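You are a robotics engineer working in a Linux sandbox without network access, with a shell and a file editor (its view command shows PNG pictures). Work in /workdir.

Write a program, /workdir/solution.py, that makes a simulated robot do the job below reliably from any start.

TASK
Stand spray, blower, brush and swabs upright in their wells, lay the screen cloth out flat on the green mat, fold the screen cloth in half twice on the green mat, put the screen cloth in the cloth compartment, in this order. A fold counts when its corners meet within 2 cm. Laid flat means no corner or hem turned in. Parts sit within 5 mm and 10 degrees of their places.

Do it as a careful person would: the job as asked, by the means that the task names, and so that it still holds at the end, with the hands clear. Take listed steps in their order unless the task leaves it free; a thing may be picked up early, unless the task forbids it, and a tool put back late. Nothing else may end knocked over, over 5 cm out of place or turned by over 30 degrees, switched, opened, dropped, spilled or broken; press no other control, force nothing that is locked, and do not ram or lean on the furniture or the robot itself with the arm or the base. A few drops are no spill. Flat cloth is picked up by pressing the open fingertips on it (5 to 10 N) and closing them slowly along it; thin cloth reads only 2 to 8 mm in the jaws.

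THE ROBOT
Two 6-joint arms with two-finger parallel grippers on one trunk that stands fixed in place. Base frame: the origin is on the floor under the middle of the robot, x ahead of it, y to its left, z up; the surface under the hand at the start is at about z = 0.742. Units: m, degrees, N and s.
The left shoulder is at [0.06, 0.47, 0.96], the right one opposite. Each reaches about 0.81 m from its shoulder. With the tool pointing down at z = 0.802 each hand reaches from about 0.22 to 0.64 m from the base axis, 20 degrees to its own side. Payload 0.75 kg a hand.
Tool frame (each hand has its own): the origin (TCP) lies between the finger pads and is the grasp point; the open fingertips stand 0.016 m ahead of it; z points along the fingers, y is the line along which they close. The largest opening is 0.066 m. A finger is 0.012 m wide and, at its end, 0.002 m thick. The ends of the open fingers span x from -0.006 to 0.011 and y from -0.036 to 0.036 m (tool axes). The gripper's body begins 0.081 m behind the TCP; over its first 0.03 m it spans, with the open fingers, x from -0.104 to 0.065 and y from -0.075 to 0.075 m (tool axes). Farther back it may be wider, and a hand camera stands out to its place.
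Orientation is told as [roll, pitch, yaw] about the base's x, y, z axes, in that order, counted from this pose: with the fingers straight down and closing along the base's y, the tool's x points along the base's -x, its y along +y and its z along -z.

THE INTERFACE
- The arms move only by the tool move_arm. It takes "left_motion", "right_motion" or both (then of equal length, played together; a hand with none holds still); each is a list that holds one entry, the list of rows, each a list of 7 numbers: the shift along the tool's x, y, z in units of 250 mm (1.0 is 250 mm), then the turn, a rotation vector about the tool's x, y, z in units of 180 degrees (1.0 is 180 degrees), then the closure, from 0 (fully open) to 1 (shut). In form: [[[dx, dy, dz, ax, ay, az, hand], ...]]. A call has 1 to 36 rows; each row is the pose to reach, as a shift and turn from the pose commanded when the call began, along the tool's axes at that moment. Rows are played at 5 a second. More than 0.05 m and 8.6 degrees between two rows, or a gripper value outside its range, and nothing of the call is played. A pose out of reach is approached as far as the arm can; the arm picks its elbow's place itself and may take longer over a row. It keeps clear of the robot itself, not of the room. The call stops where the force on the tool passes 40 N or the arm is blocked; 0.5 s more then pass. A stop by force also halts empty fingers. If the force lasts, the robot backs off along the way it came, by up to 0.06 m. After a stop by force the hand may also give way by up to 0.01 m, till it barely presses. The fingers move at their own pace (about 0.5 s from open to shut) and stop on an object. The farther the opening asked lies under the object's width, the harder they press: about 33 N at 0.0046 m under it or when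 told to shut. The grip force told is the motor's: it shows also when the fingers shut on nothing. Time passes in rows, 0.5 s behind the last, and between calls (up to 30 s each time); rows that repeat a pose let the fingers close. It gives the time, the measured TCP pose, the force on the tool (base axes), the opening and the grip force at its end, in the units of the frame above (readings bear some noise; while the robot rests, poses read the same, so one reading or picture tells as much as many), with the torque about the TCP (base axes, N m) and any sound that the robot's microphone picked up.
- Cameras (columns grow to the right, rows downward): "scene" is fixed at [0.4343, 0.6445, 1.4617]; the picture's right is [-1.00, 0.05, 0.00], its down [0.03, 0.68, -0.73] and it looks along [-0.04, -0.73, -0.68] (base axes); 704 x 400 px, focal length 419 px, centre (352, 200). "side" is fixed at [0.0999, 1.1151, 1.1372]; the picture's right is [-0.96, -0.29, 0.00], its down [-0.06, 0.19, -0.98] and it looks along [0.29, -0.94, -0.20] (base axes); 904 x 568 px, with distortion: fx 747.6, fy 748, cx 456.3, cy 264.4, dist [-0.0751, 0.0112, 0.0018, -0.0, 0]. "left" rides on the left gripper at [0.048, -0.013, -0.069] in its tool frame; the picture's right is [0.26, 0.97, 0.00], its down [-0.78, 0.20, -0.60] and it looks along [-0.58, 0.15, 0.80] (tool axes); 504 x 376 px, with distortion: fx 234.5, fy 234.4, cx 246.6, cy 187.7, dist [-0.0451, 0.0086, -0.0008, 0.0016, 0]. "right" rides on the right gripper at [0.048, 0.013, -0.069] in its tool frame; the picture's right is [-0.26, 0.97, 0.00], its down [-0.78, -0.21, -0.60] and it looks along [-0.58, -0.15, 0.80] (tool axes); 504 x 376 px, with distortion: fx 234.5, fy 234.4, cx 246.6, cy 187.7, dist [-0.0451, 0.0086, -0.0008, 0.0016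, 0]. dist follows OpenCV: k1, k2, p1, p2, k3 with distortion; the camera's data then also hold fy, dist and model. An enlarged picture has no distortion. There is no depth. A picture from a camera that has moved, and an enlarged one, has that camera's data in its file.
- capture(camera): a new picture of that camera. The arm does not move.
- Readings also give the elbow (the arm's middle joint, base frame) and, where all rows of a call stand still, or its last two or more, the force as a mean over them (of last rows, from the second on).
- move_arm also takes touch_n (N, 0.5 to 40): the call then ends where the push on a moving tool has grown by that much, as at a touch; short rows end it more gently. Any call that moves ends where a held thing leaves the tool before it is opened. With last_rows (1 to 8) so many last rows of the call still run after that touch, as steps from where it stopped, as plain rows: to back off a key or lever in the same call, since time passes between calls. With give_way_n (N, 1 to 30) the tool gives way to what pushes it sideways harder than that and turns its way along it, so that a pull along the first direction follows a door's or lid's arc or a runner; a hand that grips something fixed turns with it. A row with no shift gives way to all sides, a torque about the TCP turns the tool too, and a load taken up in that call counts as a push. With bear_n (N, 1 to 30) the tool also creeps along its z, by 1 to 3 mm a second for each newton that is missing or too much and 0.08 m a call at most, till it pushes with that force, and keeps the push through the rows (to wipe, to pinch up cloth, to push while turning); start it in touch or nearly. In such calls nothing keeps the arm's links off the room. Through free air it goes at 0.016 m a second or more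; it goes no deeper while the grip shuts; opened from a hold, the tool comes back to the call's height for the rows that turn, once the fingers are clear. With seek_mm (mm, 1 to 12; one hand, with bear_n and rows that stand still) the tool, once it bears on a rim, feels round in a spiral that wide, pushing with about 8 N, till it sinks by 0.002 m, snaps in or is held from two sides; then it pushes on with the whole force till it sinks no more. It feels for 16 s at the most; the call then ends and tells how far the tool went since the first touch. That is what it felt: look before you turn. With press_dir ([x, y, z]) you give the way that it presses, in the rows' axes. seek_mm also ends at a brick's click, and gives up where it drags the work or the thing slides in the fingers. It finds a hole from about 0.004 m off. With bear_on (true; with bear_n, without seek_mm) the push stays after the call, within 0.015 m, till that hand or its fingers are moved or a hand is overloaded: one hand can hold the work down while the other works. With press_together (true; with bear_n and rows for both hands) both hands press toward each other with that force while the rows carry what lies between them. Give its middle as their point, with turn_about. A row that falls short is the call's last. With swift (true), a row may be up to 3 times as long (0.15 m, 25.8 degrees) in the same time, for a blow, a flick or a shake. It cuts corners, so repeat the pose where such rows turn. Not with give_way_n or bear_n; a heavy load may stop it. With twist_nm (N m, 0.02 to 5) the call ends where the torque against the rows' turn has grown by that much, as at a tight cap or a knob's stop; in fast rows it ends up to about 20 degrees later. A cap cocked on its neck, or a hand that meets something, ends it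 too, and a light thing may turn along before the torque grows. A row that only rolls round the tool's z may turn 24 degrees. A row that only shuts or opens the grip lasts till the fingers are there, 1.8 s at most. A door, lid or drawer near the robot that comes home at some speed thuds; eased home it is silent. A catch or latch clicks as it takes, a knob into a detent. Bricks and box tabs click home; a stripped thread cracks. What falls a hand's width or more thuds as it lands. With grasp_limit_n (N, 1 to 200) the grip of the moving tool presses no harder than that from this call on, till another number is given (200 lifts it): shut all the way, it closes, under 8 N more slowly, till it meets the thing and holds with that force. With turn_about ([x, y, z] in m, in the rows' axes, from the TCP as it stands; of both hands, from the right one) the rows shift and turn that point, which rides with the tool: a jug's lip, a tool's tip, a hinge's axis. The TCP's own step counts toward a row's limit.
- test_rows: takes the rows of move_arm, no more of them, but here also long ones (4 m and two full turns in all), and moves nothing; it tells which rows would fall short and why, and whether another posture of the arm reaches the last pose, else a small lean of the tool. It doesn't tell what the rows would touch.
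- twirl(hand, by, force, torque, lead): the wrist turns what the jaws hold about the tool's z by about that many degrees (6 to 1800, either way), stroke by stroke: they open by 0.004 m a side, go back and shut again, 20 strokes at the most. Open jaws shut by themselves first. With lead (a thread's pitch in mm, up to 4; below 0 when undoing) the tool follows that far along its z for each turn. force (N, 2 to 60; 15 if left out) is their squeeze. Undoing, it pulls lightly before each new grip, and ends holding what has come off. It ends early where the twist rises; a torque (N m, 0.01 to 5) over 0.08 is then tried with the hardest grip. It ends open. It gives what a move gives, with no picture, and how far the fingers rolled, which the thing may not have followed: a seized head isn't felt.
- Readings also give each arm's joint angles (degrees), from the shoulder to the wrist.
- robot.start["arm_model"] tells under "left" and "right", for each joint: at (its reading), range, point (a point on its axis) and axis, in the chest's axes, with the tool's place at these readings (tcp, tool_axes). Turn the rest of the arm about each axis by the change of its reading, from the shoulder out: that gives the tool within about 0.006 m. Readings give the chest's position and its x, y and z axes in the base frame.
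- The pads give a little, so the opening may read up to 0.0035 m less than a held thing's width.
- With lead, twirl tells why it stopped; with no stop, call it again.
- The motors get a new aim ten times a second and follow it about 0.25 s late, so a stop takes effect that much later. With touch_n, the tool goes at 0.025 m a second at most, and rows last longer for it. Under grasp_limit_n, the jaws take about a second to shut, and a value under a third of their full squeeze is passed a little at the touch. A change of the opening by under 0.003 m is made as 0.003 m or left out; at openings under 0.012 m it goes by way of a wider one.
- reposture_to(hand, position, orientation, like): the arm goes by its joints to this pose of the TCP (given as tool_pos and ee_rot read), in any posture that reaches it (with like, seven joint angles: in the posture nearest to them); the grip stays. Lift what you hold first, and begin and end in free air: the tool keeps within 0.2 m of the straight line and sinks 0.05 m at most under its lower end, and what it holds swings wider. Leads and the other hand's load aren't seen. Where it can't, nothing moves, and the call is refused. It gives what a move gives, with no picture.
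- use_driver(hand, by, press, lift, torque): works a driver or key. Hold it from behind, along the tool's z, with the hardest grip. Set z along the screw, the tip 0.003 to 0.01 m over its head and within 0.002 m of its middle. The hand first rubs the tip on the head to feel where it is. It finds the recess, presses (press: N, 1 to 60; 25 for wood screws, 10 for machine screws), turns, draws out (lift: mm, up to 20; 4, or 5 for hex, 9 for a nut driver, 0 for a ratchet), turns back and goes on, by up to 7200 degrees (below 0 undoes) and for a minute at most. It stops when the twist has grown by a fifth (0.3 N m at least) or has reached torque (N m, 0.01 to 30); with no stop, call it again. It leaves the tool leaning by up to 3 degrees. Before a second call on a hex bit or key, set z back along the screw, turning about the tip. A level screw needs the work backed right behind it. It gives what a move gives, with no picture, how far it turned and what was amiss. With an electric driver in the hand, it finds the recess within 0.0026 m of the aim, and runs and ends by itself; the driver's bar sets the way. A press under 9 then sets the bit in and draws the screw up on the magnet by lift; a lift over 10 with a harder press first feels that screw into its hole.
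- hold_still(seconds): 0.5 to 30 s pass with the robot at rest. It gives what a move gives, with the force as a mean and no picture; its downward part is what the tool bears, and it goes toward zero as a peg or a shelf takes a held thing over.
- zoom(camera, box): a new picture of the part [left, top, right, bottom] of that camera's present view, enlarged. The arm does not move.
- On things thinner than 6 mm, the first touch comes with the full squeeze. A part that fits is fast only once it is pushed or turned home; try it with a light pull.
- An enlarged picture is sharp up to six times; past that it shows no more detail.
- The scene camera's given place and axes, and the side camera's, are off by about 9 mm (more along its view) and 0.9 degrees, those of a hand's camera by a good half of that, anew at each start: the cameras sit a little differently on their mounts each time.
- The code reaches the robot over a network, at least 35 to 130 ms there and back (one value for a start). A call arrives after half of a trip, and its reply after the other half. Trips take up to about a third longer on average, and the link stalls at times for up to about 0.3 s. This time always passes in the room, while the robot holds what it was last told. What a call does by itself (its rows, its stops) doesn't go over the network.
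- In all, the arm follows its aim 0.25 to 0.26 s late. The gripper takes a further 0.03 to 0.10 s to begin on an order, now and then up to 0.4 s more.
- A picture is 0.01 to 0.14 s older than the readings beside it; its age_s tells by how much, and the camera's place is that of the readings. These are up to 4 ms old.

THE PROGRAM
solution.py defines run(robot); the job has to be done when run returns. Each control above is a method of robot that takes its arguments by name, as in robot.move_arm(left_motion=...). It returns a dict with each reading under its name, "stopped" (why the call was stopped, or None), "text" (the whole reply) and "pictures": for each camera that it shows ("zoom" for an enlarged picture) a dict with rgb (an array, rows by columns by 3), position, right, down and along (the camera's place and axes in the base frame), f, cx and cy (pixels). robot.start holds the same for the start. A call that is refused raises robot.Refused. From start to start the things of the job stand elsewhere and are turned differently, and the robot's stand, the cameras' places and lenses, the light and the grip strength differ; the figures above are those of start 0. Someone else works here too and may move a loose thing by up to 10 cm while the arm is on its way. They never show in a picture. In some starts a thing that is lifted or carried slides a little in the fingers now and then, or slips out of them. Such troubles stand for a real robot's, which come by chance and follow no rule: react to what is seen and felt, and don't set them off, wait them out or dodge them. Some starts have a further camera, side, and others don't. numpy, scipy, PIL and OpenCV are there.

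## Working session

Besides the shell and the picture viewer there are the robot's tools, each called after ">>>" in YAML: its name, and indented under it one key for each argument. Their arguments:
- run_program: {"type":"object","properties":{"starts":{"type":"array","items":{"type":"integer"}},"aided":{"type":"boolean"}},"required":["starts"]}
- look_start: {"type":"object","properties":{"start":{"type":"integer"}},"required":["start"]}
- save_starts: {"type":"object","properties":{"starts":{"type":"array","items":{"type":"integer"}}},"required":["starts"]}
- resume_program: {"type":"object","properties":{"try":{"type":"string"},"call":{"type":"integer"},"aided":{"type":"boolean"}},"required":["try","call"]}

Start 0 reads:
time_s: 0.0
left_tool_pos: [0.3716, 0.1916, 0.9747]
left_ee_rot: [0.5, 0.6, 0.0]
left_contact_force: [-0.5, -0.8, 0.2]
left_ft_torque: [0.01, 0.02, 0.01]
left_finger_gap: 0.066
left_finger_force: 0.0
left_joint angles: [41.8, 13.4, 0.0, 88.8, 0.0, 78.6, 41.7]
left_elbow: [0.1552, 0.385, 1.238]
right_tool_pos: [0.3738, -0.1874, 1.0144]
right_ee_rot: [-0.4, 0.5, 0.2]
right_contact_force: [-0.5, 0.4, 0.9]
right_ft_torque: [-0.05, 0.0, -0.01]
right_finger_gap: 0.066
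right_finger_force: 0.1
right_joint angles: [42.0, 13.0, 0.0, 81.7, 0.0, 85.9, 41.8]
right_elbow: [0.153, -0.386, 1.239]
chest position: [-0.0, 0.0001, 0.9599]
chest axes: [[1.0, 0.0004, 0.0], [-0.0004, 1.0, 0.0], [0.0, 0.0, 1.0]]
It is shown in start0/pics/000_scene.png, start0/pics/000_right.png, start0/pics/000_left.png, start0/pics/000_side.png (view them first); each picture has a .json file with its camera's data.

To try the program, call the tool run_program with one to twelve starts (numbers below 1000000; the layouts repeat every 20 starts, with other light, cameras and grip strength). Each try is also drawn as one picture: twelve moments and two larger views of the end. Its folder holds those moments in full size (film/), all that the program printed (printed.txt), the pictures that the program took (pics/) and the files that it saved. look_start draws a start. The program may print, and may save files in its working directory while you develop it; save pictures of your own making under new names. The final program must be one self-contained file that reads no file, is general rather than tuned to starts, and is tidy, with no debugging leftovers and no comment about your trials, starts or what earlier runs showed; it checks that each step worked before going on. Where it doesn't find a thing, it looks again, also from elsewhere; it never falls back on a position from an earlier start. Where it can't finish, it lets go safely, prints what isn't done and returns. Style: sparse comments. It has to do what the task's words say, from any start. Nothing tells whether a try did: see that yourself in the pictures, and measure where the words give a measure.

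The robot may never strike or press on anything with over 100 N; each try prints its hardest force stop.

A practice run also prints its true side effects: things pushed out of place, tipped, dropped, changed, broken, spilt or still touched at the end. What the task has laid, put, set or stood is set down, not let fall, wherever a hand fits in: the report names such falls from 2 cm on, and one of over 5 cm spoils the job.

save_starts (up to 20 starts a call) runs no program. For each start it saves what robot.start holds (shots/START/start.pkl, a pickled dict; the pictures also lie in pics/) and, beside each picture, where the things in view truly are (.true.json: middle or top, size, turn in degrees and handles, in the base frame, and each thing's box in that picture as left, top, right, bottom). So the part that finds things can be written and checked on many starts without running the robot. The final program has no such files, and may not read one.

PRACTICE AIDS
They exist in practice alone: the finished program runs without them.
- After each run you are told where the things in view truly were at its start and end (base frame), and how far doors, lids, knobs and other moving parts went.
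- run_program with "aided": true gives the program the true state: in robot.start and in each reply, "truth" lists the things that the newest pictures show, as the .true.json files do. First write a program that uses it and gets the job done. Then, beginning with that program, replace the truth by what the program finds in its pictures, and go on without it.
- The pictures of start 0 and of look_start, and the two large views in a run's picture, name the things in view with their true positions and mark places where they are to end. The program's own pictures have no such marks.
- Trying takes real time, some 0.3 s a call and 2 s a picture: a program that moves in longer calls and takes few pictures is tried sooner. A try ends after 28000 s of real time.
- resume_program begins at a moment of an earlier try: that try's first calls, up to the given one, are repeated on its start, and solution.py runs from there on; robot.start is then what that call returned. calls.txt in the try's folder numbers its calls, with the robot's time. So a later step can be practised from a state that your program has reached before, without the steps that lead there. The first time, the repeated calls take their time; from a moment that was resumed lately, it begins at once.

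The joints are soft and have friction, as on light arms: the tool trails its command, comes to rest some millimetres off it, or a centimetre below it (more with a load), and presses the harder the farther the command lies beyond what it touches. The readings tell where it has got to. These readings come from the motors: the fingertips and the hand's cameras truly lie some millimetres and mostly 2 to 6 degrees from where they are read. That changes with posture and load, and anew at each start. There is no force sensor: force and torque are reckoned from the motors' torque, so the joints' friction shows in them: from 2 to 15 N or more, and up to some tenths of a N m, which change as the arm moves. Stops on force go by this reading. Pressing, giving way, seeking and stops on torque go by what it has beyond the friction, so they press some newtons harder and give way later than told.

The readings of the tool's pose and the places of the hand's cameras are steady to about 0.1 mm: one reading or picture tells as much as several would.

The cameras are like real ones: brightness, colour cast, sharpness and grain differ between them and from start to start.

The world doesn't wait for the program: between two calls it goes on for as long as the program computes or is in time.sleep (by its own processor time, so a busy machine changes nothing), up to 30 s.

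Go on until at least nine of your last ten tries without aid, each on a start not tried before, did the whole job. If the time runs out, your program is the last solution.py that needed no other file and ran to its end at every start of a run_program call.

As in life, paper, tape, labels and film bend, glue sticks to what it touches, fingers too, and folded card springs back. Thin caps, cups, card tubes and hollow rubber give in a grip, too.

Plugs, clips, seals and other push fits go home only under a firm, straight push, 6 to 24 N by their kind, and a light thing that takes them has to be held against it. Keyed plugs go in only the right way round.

```bash
cd /workdir; ls -laR . | head -50; cat start0/pics/*.json; nproc; free -g; python3 -V; pip list 2>/dev/null
```

```text
.:
total 16
drwxr-xr-x  4 agent agent 4096 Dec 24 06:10 .
drwxr-xr-x 22 root  root  4096 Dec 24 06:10 ..
drwxr-xr-x  2 agent agent 4096 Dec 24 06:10 pics
drwxr-xr-x  3 agent agent 4096 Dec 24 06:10 start0

./pics:
total 8
drwxr-xr-x 2 agent agent 4096 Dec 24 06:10 .
drwxr-xr-x 4 agent agent 4096 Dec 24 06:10 ..

./start0:
total 12
drwxr-xr-x 3 agent agent 4096 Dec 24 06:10 .
drwxr-xr-x 4 agent agent 4096 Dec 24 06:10 ..
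drwxr-xr-x 2 agent agent 4096 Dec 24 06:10 pics

./start0/pics:
total 1688
drwxr-xr-x 2 agent agent   4096 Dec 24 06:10 .
drwxr-xr-x 3 agent agent   4096 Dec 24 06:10 ..
-rw-r--r-- 1 agent agent    276 Jan  1  1970 000_left.json
-rw-r--r-- 1 agent agent 312708 Jan  1  1970 000_left.png
-rw-r--r-- 1 agent agent    279 Jan  1  1970 000_right.json
-rw-r--r-- 1 agent agent 270074 Jan  1  1970 000_right.png
-rw-r--r-- 1 agent agent    198 Jan  1  1970 000_scene.json
-rw-r--r-- 1 agent agent 415406 Jan  1  1970 000_scene.png
-rw-r--r-- 1 agent agent    275 Jan  1  1970 000_side.json
-rw-r--r-- 1 agent agent 699184 Jan  1  1970 000_side.png
{"position": [0.3246, 0.179, 1.0447], "right": [-0.2554, 0.9668, 0.0113], "down": [0.7822, 0.1997, 0.5902], "along": [0.5683, 0.1597, -0.8072], "f": 234.5, "cx": 246.6, "cy": 187.7, "fy": 234.4, "dist": [-0.0451, 0.0086, -0.0008, 0.0016, 0], "model": "radial", "age_s": 0.064}{"position": [0.3269, -0.1737, 1.0839], "right": [0.2533, 0.9673, -0.0101], "down": [0.7818, -0.1986, 0.591], "along": [0.5697, -0.1576, -0.8065], "f": 234.5, "cx": 246.6, "cy": 187.7, "fy": 234.4, "dist": [-0.0451, 0.0086, -0.0008, 0.0016, 0], "model": "radial", "age_s": 0.092}{"position": [0.4343, 0.6445, 1.4617], "right": [-0.9989, 0.0479, 0.0], "down": [0.0325, 0.6787, -0.7337], "along": [-0.0351, -0.7328, -0.6795], "f": 418.7, "cx": 352.0, "cy": 200.0, "age_s": 0.083}{"position": [0.0999, 1.1151, 1.1372], "right": [-0.9562, -0.2926, 0.0], "down": [-0.0594, 0.1941, -0.9792], "along": [0.2865, -0.9363, -0.2029], "f": 747.6, "cx": 456.3, "cy": 264.4, "fy": 748.0, "dist": [-0.0751, 0.0112, 0.0018, -0.0, 0], "model": "radial", "age_s": 0.081}2
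               total        used        free      shared  buff/cache   available
Mem:               3           0           3           0           0           3
Swap:              0           0           0
Python 3.13.15
```

View /workdir/start0/pics/000_scene.png

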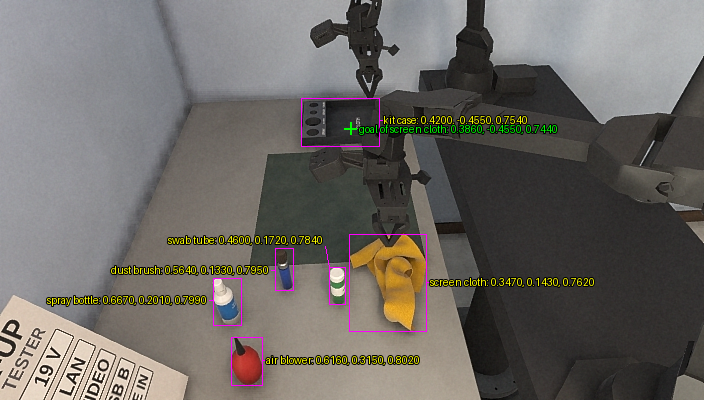

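View /workdir/start0/pics/000_right.png

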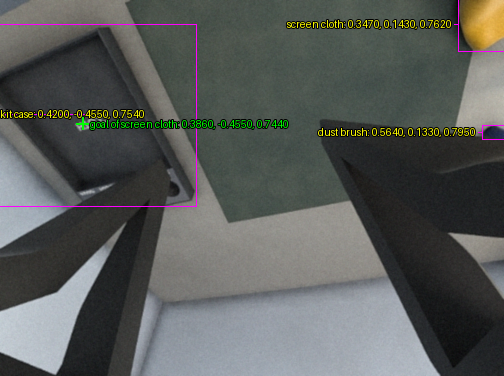

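View /workdir/start0/pics/000_left.png

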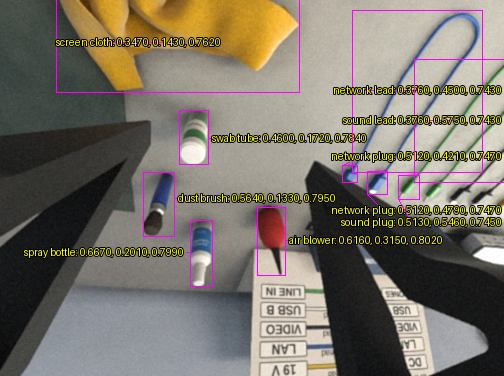

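View /workdir/start0/pics/000_side.png

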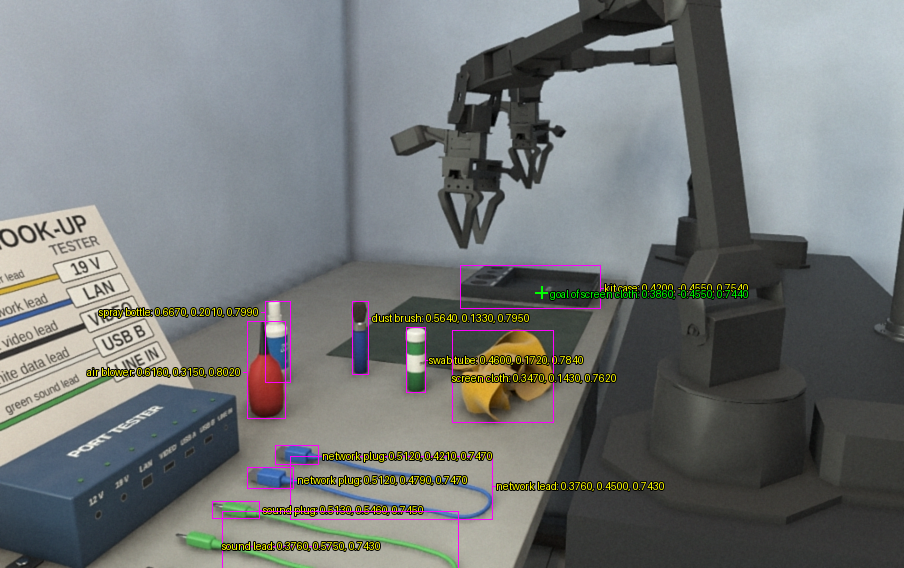

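>>> save_starts:
  starts: [0,1,2,3,4,5,6,7,8,9,10,11,12,13,14,15,16,17,18,19]

```text
shots/0: start.pkl, pics/000_scene.true.json, pics/000_right.true.json, pics/000_left.true.json, pics/000_side.true.json
shots/1: start.pkl, pics/000_scene.true.json, pics/000_right.true.json, pics/000_left.true.json, pics/000_side.true.json
shots/2: start.pkl, pics/000_scene.true.json, pics/000_right.true.json, pics/000_left.true.json, pics/000_side.true.json
shots/3: start.pkl, pics/000_scene.true.json, pics/000_right.true.json, pics/000_left.true.json, pics/000_side.true.json
shots/4: start.pkl, pics/000_scene.true.json, pics/000_right.true.json, pics/000_left.true.json, pics/000_side.true.json
shots/5: start.pkl, pics/000_scene.true.json, pics/000_right.true.json, pics/000_left.true.json, pics/000_side.true.json
shots/6: start.pkl, pics/000_scene.true.json, pics/000_right.true.json, pics/000_left.true.json, pics/000_side.true.json
shots/7: start.pkl, pics/000_scene.true.json, pics/000_right.true.json, pics/000_left.true.json, pics/000_side.true.json
shots/8: start.pkl, pics/000_scene.true.json, pics/000_right.true.json, pics/000_left.true.json, pics/000_side.true.json
shots/9: start.pkl, pics/000_scene.true.json, pics/000_right.true.json, pics/000_left.true.json, pics/000_side.true.json
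shots/10: start.pkl, pics/000_scene.true.json, pics/000_right.true.json, pics/000_left.true.json, pics/000_side.true.json
shots/11: start.pkl, pics/000_scene.true.json, pics/000_right.true.json, pics/000_left.true.json, pics/000_side.true.json
shots/12: start.pkl, pics/000_scene.true.json, pics/000_right.true.json, pics/000_left.true.json, pics/000_side.true.json
shots/13: start.pkl, pics/000_scene.true.json, pics/000_right.true.json, pics/000_left.true.json, pics/000_side.true.json
shots/14: start.pkl, pics/000_scene.true.json, pics/000_right.true.json, pics/000_left.true.json, pics/000_side.true.json
shots/15: start.pkl, pics/000_scene.true.json, pics/000_right.true.json, pics/000_left.true.json, pics/000_side.true.json
shots/16: start.pkl, pics/000_scene.true.json, pics/000_right.true.json, pics/000_left.true.json, pics/000_side.true.json
shots/17: start.pkl, pics/000_scene.true.json, pics/000_right.true.json, pics/000_left.true.json, pics/000_side.true.json
shots/18: start.pkl, pics/000_scene.true.json, pics/000_right.true.json, pics/000_left.true.json, pics/000_side.true.json
shots/19: start.pkl, pics/000_scene.true.json, pics/000_right.true.json, pics/000_left.true.json, pics/000_side.true.json
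```

```bash
cd /workdir; cat shots/0/pics/000_scene.true.json; echo; ls shots/0/pics; python3 -c "
import pickle,numpy as np
s=pickle.load(open('shots/0/start.pkl','rb'))
for k,v in s.items():
    if k=='pictures':
        for c,p in v.items(): print(c,{a:(b if a!='rgb' else b.shape) for a,b in p.items()})
    else: print(k,':',v)
"; python3 -c "
import numpy,scipy,cv2,PIL;print(numpy.__version__,scipy.__version__,cv2.__version__,PIL.__version__)
import importlib
for m in ['matplotlib','torch','sklearn','skimage','mujoco','numba']:
    try: importlib.import_module(m); print(m,'ok')
    except Exception as e: print(m,'no')
"; which gcc g++ cc
```

```text
{"time_s": 0.0, "things": [{"name": "spray bottle", "centre": [0.667, 0.201, 0.799], "size": [0.034, 0.034, 0.118], "yaw": -78.0, "tilt": 0, "foot_top_z": [0.74, 0.858], "box": [213, 278, 241, 325]}, {"name": "air blower", "centre": [0.616, 0.315, 0.802], "size": [0.046, 0.046, 0.125], "yaw": 141.0, "tilt": 0, "foot_top_z": [0.74, 0.865], "box": [231, 337, 262, 385]}, {"name": "dust brush", "centre": [0.564, 0.133, 0.795], "size": [0.023, 0.023, 0.111], "yaw": -72.0, "tilt": 0, "foot_top_z": [0.74, 0.851], "box": [275, 248, 293, 290]}, {"name": "swab tube", "centre": [0.46, 0.172, 0.784], "size": [0.028, 0.028, 0.088], "yaw": -87.0, "tilt": 0, "foot_top_z": [0.74, 0.828], "box": [329, 267, 345, 304]}, {"name": "screen cloth", "centre": [0.347, 0.143, 0.762], "corners": [[0.318, 0.245, 0.741], [0.356, 0.049, 0.774], [0.434, 0.079, 0.757], [0.33, 0.258, 0.763]], "top_z": 0.809, "own_corners": [[0.318, 0.245, 0.741], [0.346, 0.139, 0.741], [0.427, 0.106, 0.752], [0.297, 0.167, 0.741]], "lies_open": 0.21, "box": [349, 234, 426, 331]}, {"name": "green mat", "top": [0.46, -0.12, 0.742], "size": [0.396, 0.376], "yaw": 90.0}, {"name":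 "cloth compartment", "top": [0.386, -0.455, 0.744], "size": [0.196, 0.194], "yaw": -90.0}, {"name": "network lead", "centre": [0.376, 0.45, 0.743], "corners": [[0.287, 0.477, 0.742], [0.286, 0.43, 0.742], [0.489, 0.421, 0.747], [0.489, 0.479, 0.747]], "top_z": 0.748}, {"name": "network plug", "centre": [0.512, 0.421, 0.747], "size": [0.016, 0.014, 0.051], "yaw": -90.0, "tilt": 90, "foot_top_z": [0.74, 0.754]}, {"name": "kit case", "centre": [0.42, -0.455, 0.754], "size": [0.204, 0.27, 0.028], "yaw": -90.0, "tilt": 0, "foot_top_z": [0.74, 0.768], "box": [301, 98, 379, 146]}, {"name": "network plug", "centre": [0.512, 0.479, 0.747], "size": [0.016, 0.014, 0.051], "yaw": -90.0, "tilt": 90, "foot_top_z": [0.74, 0.754]}, {"name": "sound plug", "centre": [0.513, 0.546, 0.745], "size": [0.011, 0.011, 0.052], "yaw": -90.0, "tilt": 90, "foot_top_z": [0.74, 0.751]}, {"name": "sound lead", "centre": [0.376, 0.575, 0.743], "corners": [[0.285, 0.597, 0.742], [0.282, 0.557, 0.742], [0.489, 0.546, 0.745], [0.489, 0.604, 0.745]], "top_z": 0.746}]}
000_left.json
000_left.png
000_left.true.json
000_right.json
000_right.png
000_right.true.json
000_scene.json
000_scene.png
000_scene.true.json
000_side.json
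000_side.png
000_side.true.json
stopped : None
text : time_s: 0.0
left_tool_pos: [0.3716, 0.1916, 0.9747]
left_ee_rot: [0.5, 0.6, 0.0]
left_contact_force: [-0.5, -0.8, 0.2]
left_ft_torque: [0.01, 0.02, 0.01]
left_finger_gap: 0.066
left_finger_force: 0.0
left_joint angles: [41.8, 13.4, 0.0, 88.8, 0.0, 78.6, 41.7]
left_elbow: [0.1552, 0.385, 1.238]
right_tool_pos: [0.3738, -0.1874, 1.0144]
right_ee_rot: [-0.4, 0.5, 0.2]
right_contact_force: [-0.5, 0.4, 0.9]
right_ft_torque: [-0.05, 0.0, -0.01]
right_finger_gap: 0.066
right_finger_force: 0.1
right_joint angles: [42.0, 13.0, 0.0, 81.7, 0.0, 85.9, 41.8]
right_elbow: [0.153, -0.386, 1.239]
chest position: [-0.0, 0.0001, 0.9599]
chest axes: [[1.0, 0.0004, 0.0], [-0.0004, 1.0, 0.0], [0.0, 0.0, 1.0]]
time_s : 0.0
left_tool_pos : [0.3716, 0.1916, 0.9747]
left_ee_rot : [0.5, 0.6, 0.0]
left_contact_force : [-0.5, -0.8, 0.2]
left_ft_torque : [0.01, 0.02, 0.01]
left_finger_gap : 0.066
left_finger_force : 0.0
left_joint angles : [41.8, 13.4, 0.0, 88.8, 0.0, 78.6, 41.7]
left_elbow : [0.1552, 0.385, 1.238]
right_tool_pos : [0.3738, -0.1874, 1.0144]
right_ee_rot : [-0.4, 0.5, 0.2]
right_contact_force : [-0.5, 0.4, 0.9]
right_ft_torque : [-0.05, 0.0, -0.01]
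right_finger_gap : 0.066
right_finger_force : 0.1
right_joint angles : [42.0, 13.0, 0.0, 81.7, 0.0, 85.9, 41.8]
right_elbow : [0.153, -0.386, 1.239]
chest position : [-0.0, 0.0001, 0.9599]
chest axes : [[1.0, 0.0004, 0.0], [-0.0004, 1.0, 0.0], [0.0, 0.0, 1.0]]
scene {'position': array([0.4343, 0.6445, 1.4617]), 'right': array([-0.9989,  0.0479,  0.    ]), 'down': array([ 0.0325,  0.6787, -0.7337]), 'along': array([-0.0351, -0.7328, -0.6795]), 'f': 418.7, 'cx': 352.0, 'cy': 200.0, 'age_s': 0.083, 'rgb': (400, 704, 3)}
right {'position': array([ 0.3269, -0.1737,  1.0839]), 'right': array([ 0.2533,  0.9673, -0.0101]), 'down': array([ 0.7818, -0.1986,  0.591 ]), 'along': array([ 0.5697, -0.1576, -0.8065]), 'f': 234.5, 'cx': 246.6, 'cy': 187.7, 'fy': 234.4, 'dist': array([-0.0451,  0.0086, -0.0008,  0.0016,  0.    ]), 'model': 'radial', 'age_s': 0.092, 'rgb': (376, 504, 3)}
left {'position': array([0.3246, 0.179 , 1.0447]), 'right': array([-0.2554,  0.9668,  0.0113]), 'down': array([0.7822, 0.1997, 0.5902]), 'along': array([ 0.5683,  0.1597, -0.8072]), 'f': 234.5, 'cx': 246.6, 'cy': 187.7, 'fy': 234.4, 'dist': array([-0.0451,  0.0086, -0.0008,  0.0016,  0.    ]), 'model': 'radial', 'age_s': 0.064, 'rgb': (376, 504, 3)}
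side {'position': array([0.0999, 1.1151, 1.1372]), 'right': array([-0.9562, -0.2926,  0.    ]), 'down': array([-0.0594,  0.1941, -0.9792]), 'along': array([ 0.2865, -0.9363, -0.2029]), 'f': 747.6, 'cx': 456.3, 'cy': 264.4, 'fy': 748.0, 'dist': array([-0.0751,  0.0112,  0.0018, -0.    ,  0.    ]), 'model': 'radial', 'age_s': 0.081, 'rgb': (568, 904, 3)}
arm_model : {'left': {'at': [41.81, 13.43, 0.0, 88.78, 0.02, 78.6, 41.7], 'range': [[-175.0, 175.0], [-104.0, 70.0], [0.0, 0.0], [2.0, 178.0], [-175.0, 175.0], [-105.0, 126.0], [-175.0, 175.0]], 'point': [[0.06, 0.47, -0.048], [0.06, 0.47, 0.0], [0.06, 0.47, 0.0], [0.1551, 0.3849, 0.278], [0.3008, 0.2546, 0.2356], [0.3737, 0.1894, 0.2145], [0.3726, 0.1904, 0.1098]], 'axis': [[0.0, 0.0, -1.0], [0.6667, 0.7454, 0.0], [0.0, 0.0, 0.0], [0.6667, 0.7454, 0.0], [-0.7285, 0.6516, 0.2115], [0.6666, 0.7454, -0.0003], [0.0107, -0.0092, 0.9999]], 'slides': [False, False, False, False, False, False, False], 'tcp': [0.3716, 0.1913, 0.0148], 'tool_axes': [[-1.0, 0.001, 0.0099], [0.0011, 1.0, 0.0092], [-0.0099, 0.0092, -0.9999]]}, 'right': {'at': [41.99, 13.0, 0.0, 81.75, 0.04, 85.91, 41.79], 'range': [[-175.0, 175.0], [-104.0, 70.0], [0.0, 0.0], [2.0, 178.0], [-175.0, 175.0], [-105.0, 126.0], [-175.0, 175.0]], 'point': [[0.06, -0.47, -0.0481], [0.06, -0.47, 0.0], [0.06, -0.47, 0.0], [0.1533, -0.386, 0.2789], [0.3014, -0.2527, 0.2623], [0.3755, -0.186, 0.2541], [0.3746, -0.1868, 0.1493]], 'axis': [[0.0, 0.0, 1.0], [-0.669, 0.7433, 0.0], [0.0, 0.0, 0.0], [-0.669, 0.7433, 0.0], [0.7407, 0.6667, -0.0828], [-0.6689, 0.7433, 0.0006], [-0.009, -0.0072, -0.9999]], 'slides': [False, False, False, False, False, False, False], 'tcp': [0.3738, -0.1875, 0.0543], 'tool_axes': [[-1.0, -0.0026, 0.0082], [-0.0026, 1.0, -0.0072], [-0.0082, -0.0072, -0.9999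]]}}
2.3.5 1.16.1 4.12.0 12.3.0
matplotlib no
torch no
sklearn no
skimage no
mujoco ok
numba nowhich: no gcc in (/usr/local/sbin:/usr/local/bin:/usr/sbin:/usr/bin:/sbin:/bin)
which: no g++ in (/usr/local/sbin:/usr/local/bin:/usr/sbin:/usr/bin:/sbin:/bin)
which: no cc in (/usr/local/sbin:/usr/local/bin:/usr/sbin:/usr/bin:/sbin:/bin)
```

```bash
cd /workdir; mkdir -p dev view; cat > dev/mont.py <<'E'
import sys,cv2,numpy as np
def mont(ims,cols,out,scale=1):
    ims=[cv2.imread(i) if isinstance(i,str) else i for i in ims]
    h=max(i.shape[0] for i in ims);w=max(i.shape[1] for i in ims)
    rows=(len(ims)+cols-1)//cols
    M=np.zeros((rows*h,cols*w,3),np.uint8)
    for k,i in enumerate(ims):
        if i.ndim==2:i=cv2.cvtColor(i,cv2.COLOR_GRAY2BGR)
        M[k//cols*h:k//cols*h+i.shape[0],k%cols*w:k%cols*w+i.shape[1]]=i
    if scale!=1:M=cv2.resize(M,None,fx=scale,fy=scale,interpolation=cv2.INTER_AREA if scale<1 else cv2.INTER_CUBIC)
    cv2.imwrite(out,M)
if __name__=='__main__':
    mont(sys.argv[4:],int(sys.argv[2]),sys.argv[1],float(sys.argv[3]))
E
python3 dev/mont.py view/a.png 3 0.9 $(for i in 0 1 2 3 4 5 6 7 8; do echo shots/$i/pics/000_scene.png; done)
python3 dev/mont.py view/b.png 3 0.9 $(for i in 9 10 11 12 13 14 15 16 17 18 19; do echo shots/$i/pics/000_scene.png; done)
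python3 - <<'E'
import json,pickle,numpy as np
for i in range(20):
    s=pickle.load(open(f'shots/{i}/start.pkl','rb'))
    T={}
    for c in s['pictures']:
        for t in json.load(open(f'shots/{i}/pics/000_{c}.true.json'))['things']: T[t['name']]=t
    print(i,list(s['pictures']),s['pictures']['scene']['position'],s['pictures']['scene']['along'],s['pictures']['scene']['f'],s['left_tool_pos'],s['right_tool_pos'],s['chest position'])
    for n in ['spray bottle','air blower','dust brush','swab tube','screen cloth','green mat','cloth compartment','kit case']:
        t=T.get(n)
        if t: print('   ',n,t.get('centre',t.get('top')),t.get('size'),t.get('yaw'),t.get('tilt'),t.get('lies_open',''))
    print('    others',[n for n in T if n not in ['spray bottle','air blower','dust brush','swab tube','screen cloth','green mat','cloth compartment','kit case']])
E
```

```text
0 ['scene', 'right', 'left', 'side'] [0.4343 0.6445 1.4617] [-0.0351 -0.7328 -0.6795] 418.7 [0.3716, 0.1916, 0.9747] [0.3738, -0.1874, 1.0144] [-0.0, 0.0001, 0.9599]
    spray bottle [0.667, 0.201, 0.799] [0.034, 0.034, 0.118] -78.0 0 
    air blower [0.616, 0.315, 0.802] [0.046, 0.046, 0.125] 141.0 0 
    dust brush [0.564, 0.133, 0.795] [0.023, 0.023, 0.111] -72.0 0 
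    swab tube [0.46, 0.172, 0.784] [0.028, 0.028, 0.088] -87.0 0 
    screen cloth [0.347, 0.143, 0.762] None None None 0.21
    green mat [0.46, -0.12, 0.742] [0.396, 0.376] 90.0 None 
    cloth compartment [0.386, -0.455, 0.744] [0.196, 0.194] -90.0 None 
    kit case [0.42, -0.455, 0.754] [0.204, 0.27, 0.028] -90.0 0 
    others ['network lead', 'network plug', 'sound plug', 'sound lead']
1 ['scene', 'right', 'left', 'side'] [0.0642 1.1    1.9796] [ 0.1904 -0.6192 -0.7618] 503.1 [0.4143, 0.7697, 0.9862] [0.307, -0.1763, 1.0629] [0.0001, -0.0001, 0.9602]
    spray bottle [0.466, 0.31, 0.799] [0.034, 0.034, 0.118] -100.0 0 
    air blower [0.622, 0.128, 0.802] [0.046, 0.046, 0.125] -150.0 0 
    dust brush [0.497, 0.107, 0.795] [0.023, 0.023, 0.111] -90.0 0 
    swab tube [0.604, 0.2, 0.784] [0.028, 0.028, 0.088] 38.0 0 
    screen cloth [0.379, 0.17, 0.76] None None None 0.23
    green mat [0.46, -0.17, 0.742] [0.396, 0.376] 90.0 None 
    cloth compartment [0.386, -0.505, 0.744] [0.196, 0.194] -90.0 None 
    others ['video plug', 'sound plug', 'sound lead', 'network plug', 'network lead']
2 ['scene', 'right', 'left', 'side'] [0.6779 0.8611 1.6573] [-0.3331 -0.6193 -0.711 ] 418.0 [0.3128, 0.7296, 0.9984] [0.3819, -0.1706, 0.9944] [-0.0001, -0.0, 0.9601]
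    spray bottle [0.622, 0.301, 0.799] [0.034, 0.034, 0.118] -46.0 0 
    air blower [0.555, 0.181, 0.802] [0.046, 0.046, 0.125] -169.0 0 
    dust brush [0.467, 0.151, 0.795] [0.023, 0.023, 0.111] -76.0 0 
    swab tube [0.473, 0.258, 0.784] [0.028, 0.028, 0.088] -111.0 0 
    screen cloth [0.406, 0.124, 0.761] None None None 0.22
    green mat [0.46, -0.12, 0.742] [0.396, 0.376] 90.0 None 
    cloth compartment [0.386, -0.455, 0.744] [0.196, 0.194] -90.0 None 
    kit case [0.42, -0.455, 0.754] [0.204, 0.27, 0.028] -90.0 0 
    others ['sound lead', 'video plug', 'sound plug', 'network lead', 'network plug']
3 ['scene', 'right', 'left', 'side'] [0.668  0.614  1.5493] [-0.2917 -0.5951 -0.7488] 358.0 [0.349, 0.2314, 1.0808] [0.3348, -0.1147, 0.9951] [0.0001, 0.0001, 0.96]
    spray bottle [0.587, 0.405, 0.799] [0.034, 0.034, 0.118] 30.0 0 
    air blower [0.556, 0.249, 0.802] [0.046, 0.046, 0.125] 142.0 0 
    dust brush [0.546, 0.136, 0.795] [0.023, 0.023, 0.111] -71.0 0 
    swab tube [0.594, 0.329, 0.784] [0.028, 0.028, 0.088] -126.0 0 
    screen cloth [0.371, 0.138, 0.762] None None None 0.19
    green mat [0.46, -0.12, 0.742] [0.396, 0.376] 90.0 None 
    cloth compartment [0.386, -0.455, 0.744] [0.196, 0.194] -90.0 None 
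    kit case [0.42, -0.455, 0.754] [0.204, 0.27, 0.028] -90.0 0 
    others ['network lead', 'network plug']
4 ['scene', 'right', 'left', 'side'] [0.8044 0.894  1.6999] [-0.3216 -0.676  -0.663 ] 517.8 [0.3582, 0.2164, 1.0624] [0.2701, -0.1055, 1.06] [-0.0002, 0.0001, 0.9599]
    spray bottle [0.539, 0.2, 0.799] [0.034, 0.034, 0.118] 152.0 0 
    air blower [0.7, 0.21, 0.802] [0.046, 0.046, 0.125] 141.0 0 
    dust brush [0.565, 0.129, 0.795] [0.023, 0.023, 0.111] -95.0 0 
    swab tube [0.646, 0.371, 0.784] [0.028, 0.028, 0.088] 161.0 0 
    screen cloth [0.386, 0.252, 0.762] None None None 0.19
    green mat [0.46, -0.12, 0.742] [0.396, 0.376] 90.0 None 
    cloth compartment [0.386, -0.455, 0.744] [0.196, 0.194] -90.0 None 
    others ['network lead', 'network plug']
5 ['scene', 'right', 'left', 'side'] [ 0.7937 -0.4962  1.6598] [-0.4138  0.3701 -0.8317] 396.3 [0.4236, 0.2291, 0.9997] [0.3295, -0.1293, 1.0455] [-0.0002, -0.0001, 0.9599]
    spray bottle [0.608, 0.289, 0.799] [0.034, 0.034, 0.118] -21.0 0 
    air blower [0.385, 0.338, 0.802] [0.046, 0.046, 0.125] -163.0 0 
    dust brush [0.471, 0.133, 0.795] [0.023, 0.023, 0.111] -77.0 0 
    swab tube [0.618, 0.217, 0.784] [0.028, 0.028, 0.088] -69.0 0 
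    screen cloth [0.353, 0.117, 0.76] None None None 0.2
    green mat [0.46, -0.12, 0.742] [0.396, 0.376] 90.0 None 
    cloth compartment [0.386, -0.455, 0.744] [0.196, 0.194] -90.0 None 
    others ['network plug', 'network lead', 'sound plug', 'sound lead']
6 ['scene', 'right', 'left', 'side'] [0.5801 0.8518 1.6327] [-0.1868 -0.7587 -0.6241] 549.5 [0.3758, 0.1838, 1.0144] [0.3305, -0.1286, 1.0442] [0.0, -0.0, 0.96]
    spray bottle [0.511, 0.249, 0.799] [0.034, 0.034, 0.118] 91.0 0 
    air blower [0.671, 0.176, 0.802] [0.046, 0.046, 0.125] -88.0 0 
    dust brush [0.542, 0.131, 0.795] [0.023, 0.023, 0.111] -78.0 0 
    swab tube [0.482, 0.164, 0.784] [0.028, 0.028, 0.088] -115.0 0 
    screen cloth [0.394, 0.191, 0.761] None None None 0.23
    green mat [0.46, -0.12, 0.742] [0.396, 0.376] 90.0 None 
    cloth compartment [0.386, -0.455, 0.744] [0.196, 0.194] -90.0 None 
    others ['network lead', 'network plug']
7 ['scene', 'right', 'left', 'side'] [0.2441 0.9659 1.5662] [ 0.1352 -0.8057 -0.5767] 549.5 [0.3142, 0.728, 0.984] [0.3205, -0.1506, 1.0167] [-0.0001, -0.0, 0.96]
    spray bottle [0.421, 0.344, 0.799] [0.034, 0.034, 0.118] -60.0 0 
    air blower [0.539, 0.226, 0.802] [0.046, 0.046, 0.125] 24.0 0 
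    dust brush [0.641, 0.108, 0.795] [0.023, 0.023, 0.111] -87.0 0 
    swab tube [0.662, 0.193, 0.784] [0.028, 0.028, 0.088] 82.0 0 
    screen cloth [0.325, 0.168, 0.757] None None None 0.26
    green mat [0.46, -0.12, 0.742] [0.396, 0.376] 90.0 None 
    cloth compartment [0.386, -0.455, 0.744] [0.196, 0.194] -90.0 None 
    kit case [0.42, -0.455, 0.754] [0.204, 0.27, 0.028] -90.0 0 
    others ['sound lead', 'video plug', 'sound plug', 'network lead', 'network plug']
8 ['scene', 'right', 'left', 'side'] [0.4261 1.0871 1.9799] [-0.0511 -0.7121 -0.7002] 549.5 [0.3149, 0.7264, 0.9738] [0.272, -0.101, 1.0656] [-0.0, -0.0001, 0.96]
    spray bottle [0.529, 0.25, 0.799] [0.034, 0.034, 0.118] 21.0 0 
    air blower [0.437, 0.358, 0.802] [0.046, 0.046, 0.125] 87.0 0 
    dust brush [0.542, 0.117, 0.795] [0.023, 0.023, 0.111] -76.0 0 
    swab tube [0.477, 0.109, 0.784] [0.028, 0.028, 0.088] -175.0 0 
    screen cloth [0.305, 0.168, 0.761] None None None 0.2
    green mat [0.46, -0.12, 0.742] [0.396, 0.376] 90.0 None 
    cloth compartment [0.386, -0.455, 0.744] [0.196, 0.194] -90.0 None 
    others ['sound lead', 'video plug', 'sound plug', 'network lead', 'network plug']
9 ['scene', 'right', 'left', 'side'] [0.6877 0.7432 1.7578] [-0.277  -0.6417 -0.7152] 545.5 [0.3196, 0.7256, 1.047] [0.3751, -0.1848, 0.9975] [0.0, 0.0001, 0.9601]
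    spray bottle [0.465, 0.302, 0.799] [0.034, 0.034, 0.118] 101.0 0 
    air blower [0.516, 0.177, 0.802] [0.046, 0.046, 0.125] 6.0 0 
    dust brush [0.505, 0.112, 0.795] [0.023, 0.023, 0.111] -82.0 0 
    swab tube [0.601, 0.192, 0.784] [0.028, 0.028, 0.088] 33.0 0 
    screen cloth [0.349, 0.184, 0.759] None None None 0.23
    green mat [0.46, -0.12, 0.742] [0.396, 0.376] 90.0 None 
    cloth compartment [0.386, -0.455, 0.744] [0.196, 0.194] -90.0 None 
    kit case [0.42, -0.455, 0.754] [0.204, 0.27, 0.028] -90.0 0 
    others ['sound lead', 'video plug', 'sound plug', 'network lead', 'network plug']
10 ['scene', 'right', 'left', 'side'] [0.7275 0.6546 1.8464] [-0.2656 -0.5772 -0.7722] 520.0 [0.3732, 0.1888, 1.0103] [0.275, -0.0913, 1.0712] [-0.0, 0.0003, 0.9599]
    spray bottle [0.547, 0.281, 0.799] [0.034, 0.034, 0.118] 58.0 0 
    air blower [0.525, 0.164, 0.802] [0.046, 0.046, 0.125] -85.0 0 
    dust brush [0.634, 0.127, 0.795] [0.023, 0.023, 0.111] -87.0 0 
    swab tube [0.465, 0.199, 0.784] [0.028, 0.028, 0.088] -129.0 0 
    screen cloth [0.342, 0.166, 0.759] None None None 0.2
    green mat [0.46, -0.12, 0.742] [0.396, 0.376] 90.0 None 
    cloth compartment [0.386, -0.455, 0.744] [0.196, 0.194] -90.0 None 
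    others ['network lead', 'network plug']
11 ['scene', 'right', 'left', 'side'] [-0.2315  0.8122  1.9956] [ 0.3957 -0.4667 -0.7909] 549.5 [0.3205, 0.7243, 1.0509] [0.3873, -0.1563, 0.9788] [-0.0002, -0.0001, 0.9599]
    spray bottle [0.43, 0.215, 0.799] [0.034, 0.034, 0.118] -67.0 0 
    air blower [0.679, 0.13, 0.802] [0.046, 0.046, 0.125] -82.0 0 
    dust brush [0.469, 0.129, 0.795] [0.023, 0.023, 0.111] -127.0 0 
    swab tube [0.676, 0.291, 0.784] [0.028, 0.028, 0.088] 151.0 0 
    screen cloth [0.357, 0.145, 0.756] None None None 0.27
    green mat [0.46, -0.12, 0.742] [0.396, 0.376] 90.0 None 
    cloth compartment [0.386, -0.455, 0.744] [0.196, 0.194] -90.0 None 
    kit case [0.42, -0.455, 0.754] [0.204, 0.27, 0.028] -90.0 0 
    others ['sound lead', 'video plug', 'sound plug', 'network lead', 'network plug']
12 ['scene', 'right', 'left', 'side'] [0.6764 0.5697 1.5277] [-0.3359 -0.6194 -0.7096] 419.9 [0.3272, 0.1364, 1.0531] [0.2669, -0.1124, 1.0729] [0.0001, -0.0002, 0.9599]
    spray bottle [0.671, 0.18, 0.799] [0.034, 0.034, 0.118] -5.0 0 
    air blower [0.531, 0.235, 0.802] [0.046, 0.046, 0.125] -98.0 0 
    dust brush [0.54, 0.17, 0.795] [0.023, 0.023, 0.111] -102.0 0 
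    swab tube [0.41, 0.357, 0.784] [0.028, 0.028, 0.088] 119.0 0 
    screen cloth [0.33, 0.152, 0.759] None None None 0.2
    green mat [0.46, -0.12, 0.742] [0.396, 0.376] 90.0 None 
    cloth compartment [0.386, -0.455, 0.744] [0.196, 0.194] -90.0 None 
    others ['network lead', 'network plug']
13 ['scene', 'right', 'left', 'side'] [0.3417 0.8257 1.7553] [ 0.0361 -0.6934 -0.7196] 507.6 [0.3017, 0.7391, 0.9729] [0.3284, -0.1312, 1.0162] [0.0, -0.0003, 0.9599]
    spray bottle [0.575, 0.367, 0.799] [0.034, 0.034, 0.118] -174.0 0 
    air blower [0.569, 0.264, 0.802] [0.046, 0.046, 0.125] -134.0 0 
    dust brush [0.537, 0.126, 0.795] [0.023, 0.023, 0.111] -93.0 0 
    swab tube [0.357, 0.33, 0.784] [0.028, 0.028, 0.088] -75.0 0 
    screen cloth [0.361, 0.106, 0.761] None None None 0.21
    green mat [0.46, -0.12, 0.742] [0.396, 0.376] 90.0 None 
    cloth compartment [0.386, -0.455, 0.744] [0.196, 0.194] -90.0 None 
    kit case [0.42, -0.455, 0.754] [0.204, 0.27, 0.028] -90.0 0 
    others ['sound lead', 'video plug', 'sound plug', 'network lead', 'network plug']
14 ['scene', 'right', 'left', 'side'] [0.59   0.9772 1.5866] [-0.176  -0.7999 -0.5737] 549.5 [0.2649, 0.1175, 1.0842] [0.3919, -0.1458, 0.9538] [-0.0, -0.0003, 0.9601]
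    spray bottle [0.664, 0.145, 0.799] [0.034, 0.034, 0.118] 74.0 0 
    air blower [0.469, 0.325, 0.802] [0.046, 0.046, 0.125] -145.0 0 
    dust brush [0.489, 0.151, 0.795] [0.023, 0.023, 0.111] -56.0 0 
    swab tube [0.438, 0.175, 0.784] [0.028, 0.028, 0.088] -56.0 0 
    screen cloth [0.331, 0.176, 0.759] None None None 0.23
    green mat [0.46, -0.12, 0.742] [0.396, 0.376] 90.0 None 
    cloth compartment [0.386, -0.455, 0.744] [0.196, 0.194] -90.0 None 
    kit case [0.42, -0.455, 0.754] [0.204, 0.27, 0.028] -90.0 0 
    others []
15 ['scene', 'right', 'left', 'side'] [0.3458 0.5922 1.5766] [ 0.1116 -0.6511 -0.7508] 393.8 [0.358, 0.2166, 1.0618] [0.3264, -0.1381, 1.013] [-0.0001, 0.0, 0.9598]
    spray bottle [0.433, 0.233, 0.799] [0.034, 0.034, 0.118] 138.0 0 
    air blower [0.629, 0.347, 0.802] [0.046, 0.046, 0.125] 127.0 0 
    dust brush [0.517, 0.131, 0.795] [0.023, 0.023, 0.111] -98.0 0 
    swab tube [0.541, 0.343, 0.784] [0.028, 0.028, 0.088] 27.0 0 
    screen cloth [0.365, 0.125, 0.759] None None None 0.2
    green mat [0.46, -0.12, 0.742] [0.396, 0.376] 90.0 None 
    cloth compartment [0.386, -0.455, 0.744] [0.196, 0.194] -90.0 None 
    kit case [0.42, -0.455, 0.754] [0.204, 0.27, 0.028] -90.0 0 
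    others ['network lead', 'network plug']
16 ['scene', 'right', 'left', 'side'] [0.5716 1.0903 1.9557] [-0.1019 -0.7321 -0.6736] 549.5 [0.3191, 0.7245, 1.0215] [0.3386, -0.1025, 1.0074] [0.0001, 0.0001, 0.9599]
    spray bottle [0.736, 0.25, 0.799] [0.034, 0.034, 0.118] -87.0 0 
    air blower [0.589, 0.172, 0.802] [0.046, 0.046, 0.125] 60.0 0 
    dust brush [0.507, 0.137, 0.795] [0.023, 0.023, 0.111] -65.0 0 
    swab tube [0.471, 0.218, 0.784] [0.028, 0.028, 0.088] 90.0 0 
    screen cloth [0.407, 0.225, 0.757] None None None 0.26
    green mat [0.46, -0.12, 0.742] [0.396, 0.376] 90.0 None 
    cloth compartment [0.386, -0.455, 0.744] [0.196, 0.194] -90.0 None 
    others ['sound lead', 'video plug', 'sound plug', 'network lead', 'network plug']
17 ['scene', 'right', 'left', 'side'] [ 0.8143 -0.4528  1.7889] [-0.4032  0.3031 -0.8635] 442.7 [0.3092, 0.732, 0.9625] [0.333, -0.1195, 1.0223] [0.0001, 0.0, 0.9599]
    spray bottle [0.646, 0.205, 0.799] [0.034, 0.034, 0.118] -66.0 0 
    air blower [0.552, 0.247, 0.802] [0.046, 0.046, 0.125] -117.0 0 
    dust brush [0.5, 0.131, 0.795] [0.023, 0.023, 0.111] -88.0 0 
    swab tube [0.588, 0.377, 0.784] [0.028, 0.028, 0.088] 38.0 0 
    screen cloth [0.372, 0.136, 0.764] None None None 0.18
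    green mat [0.46, -0.12, 0.742] [0.396, 0.376] 90.0 None 
    cloth compartment [0.386, -0.455, 0.744] [0.196, 0.194] -90.0 None 
    others ['sound lead', 'video plug', 'sound plug', 'network lead', 'network plug']
18 ['scene', 'right', 'left', 'side'] [0.3371 1.0647 1.982 ] [ 0.0695 -0.7119 -0.6988] 549.5 [0.3138, 0.7297, 1.0192] [0.3211, -0.1496, 1.0442] [-0.0, -0.0002, 0.96]
    spray bottle [0.699, 0.271, 0.799] [0.034, 0.034, 0.118] -153.0 0 
    air blower [0.529, 0.188, 0.802] [0.046, 0.046, 0.125] -11.0 0 
    dust brush [0.552, 0.114, 0.795] [0.023, 0.023, 0.111] -79.0 0 
    swab tube [0.496, 0.313, 0.784] [0.028, 0.028, 0.088] 0.0 0 
    screen cloth [0.332, 0.182, 0.76] None None None 0.21
    green mat [0.46, -0.12, 0.742] [0.396, 0.376] 90.0 None 
    cloth compartment [0.386, -0.455, 0.744] [0.196, 0.194] -90.0 None 
    kit case [0.42, -0.455, 0.754] [0.204, 0.27, 0.028] -90.0 0 
    others ['sound lead', 'video plug', 'sound plug', 'network lead', 'network plug']
19 ['scene', 'right', 'left', 'side'] [0.2553 1.1354 1.918 ] [ 0.1173 -0.7453 -0.6564] 549.5 [0.3114, 0.7307, 0.9918] [0.2724, -0.0991, 1.0768] [-0.0002, 0.0001, 0.9601]
    spray bottle [0.516, 0.181, 0.799] [0.034, 0.034, 0.118] 151.0 0 
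    air blower [0.65, 0.25, 0.802] [0.046, 0.046, 0.125] -174.0 0 
    dust brush [0.444, 0.136, 0.795] [0.023, 0.023, 0.111] -90.0 0 
    swab tube [0.66, 0.358, 0.784] [0.028, 0.028, 0.088] 71.0 0 
    screen cloth [0.344, 0.152, 0.761] None None None 0.19
    green mat [0.46, -0.12, 0.742] [0.396, 0.376] 90.0 None 
    cloth compartment [0.386, -0.455, 0.744] [0.196, 0.194] -90.0 None 
    others ['sound lead', 'video plug', 'sound plug', 'network lead', 'network plug']
```

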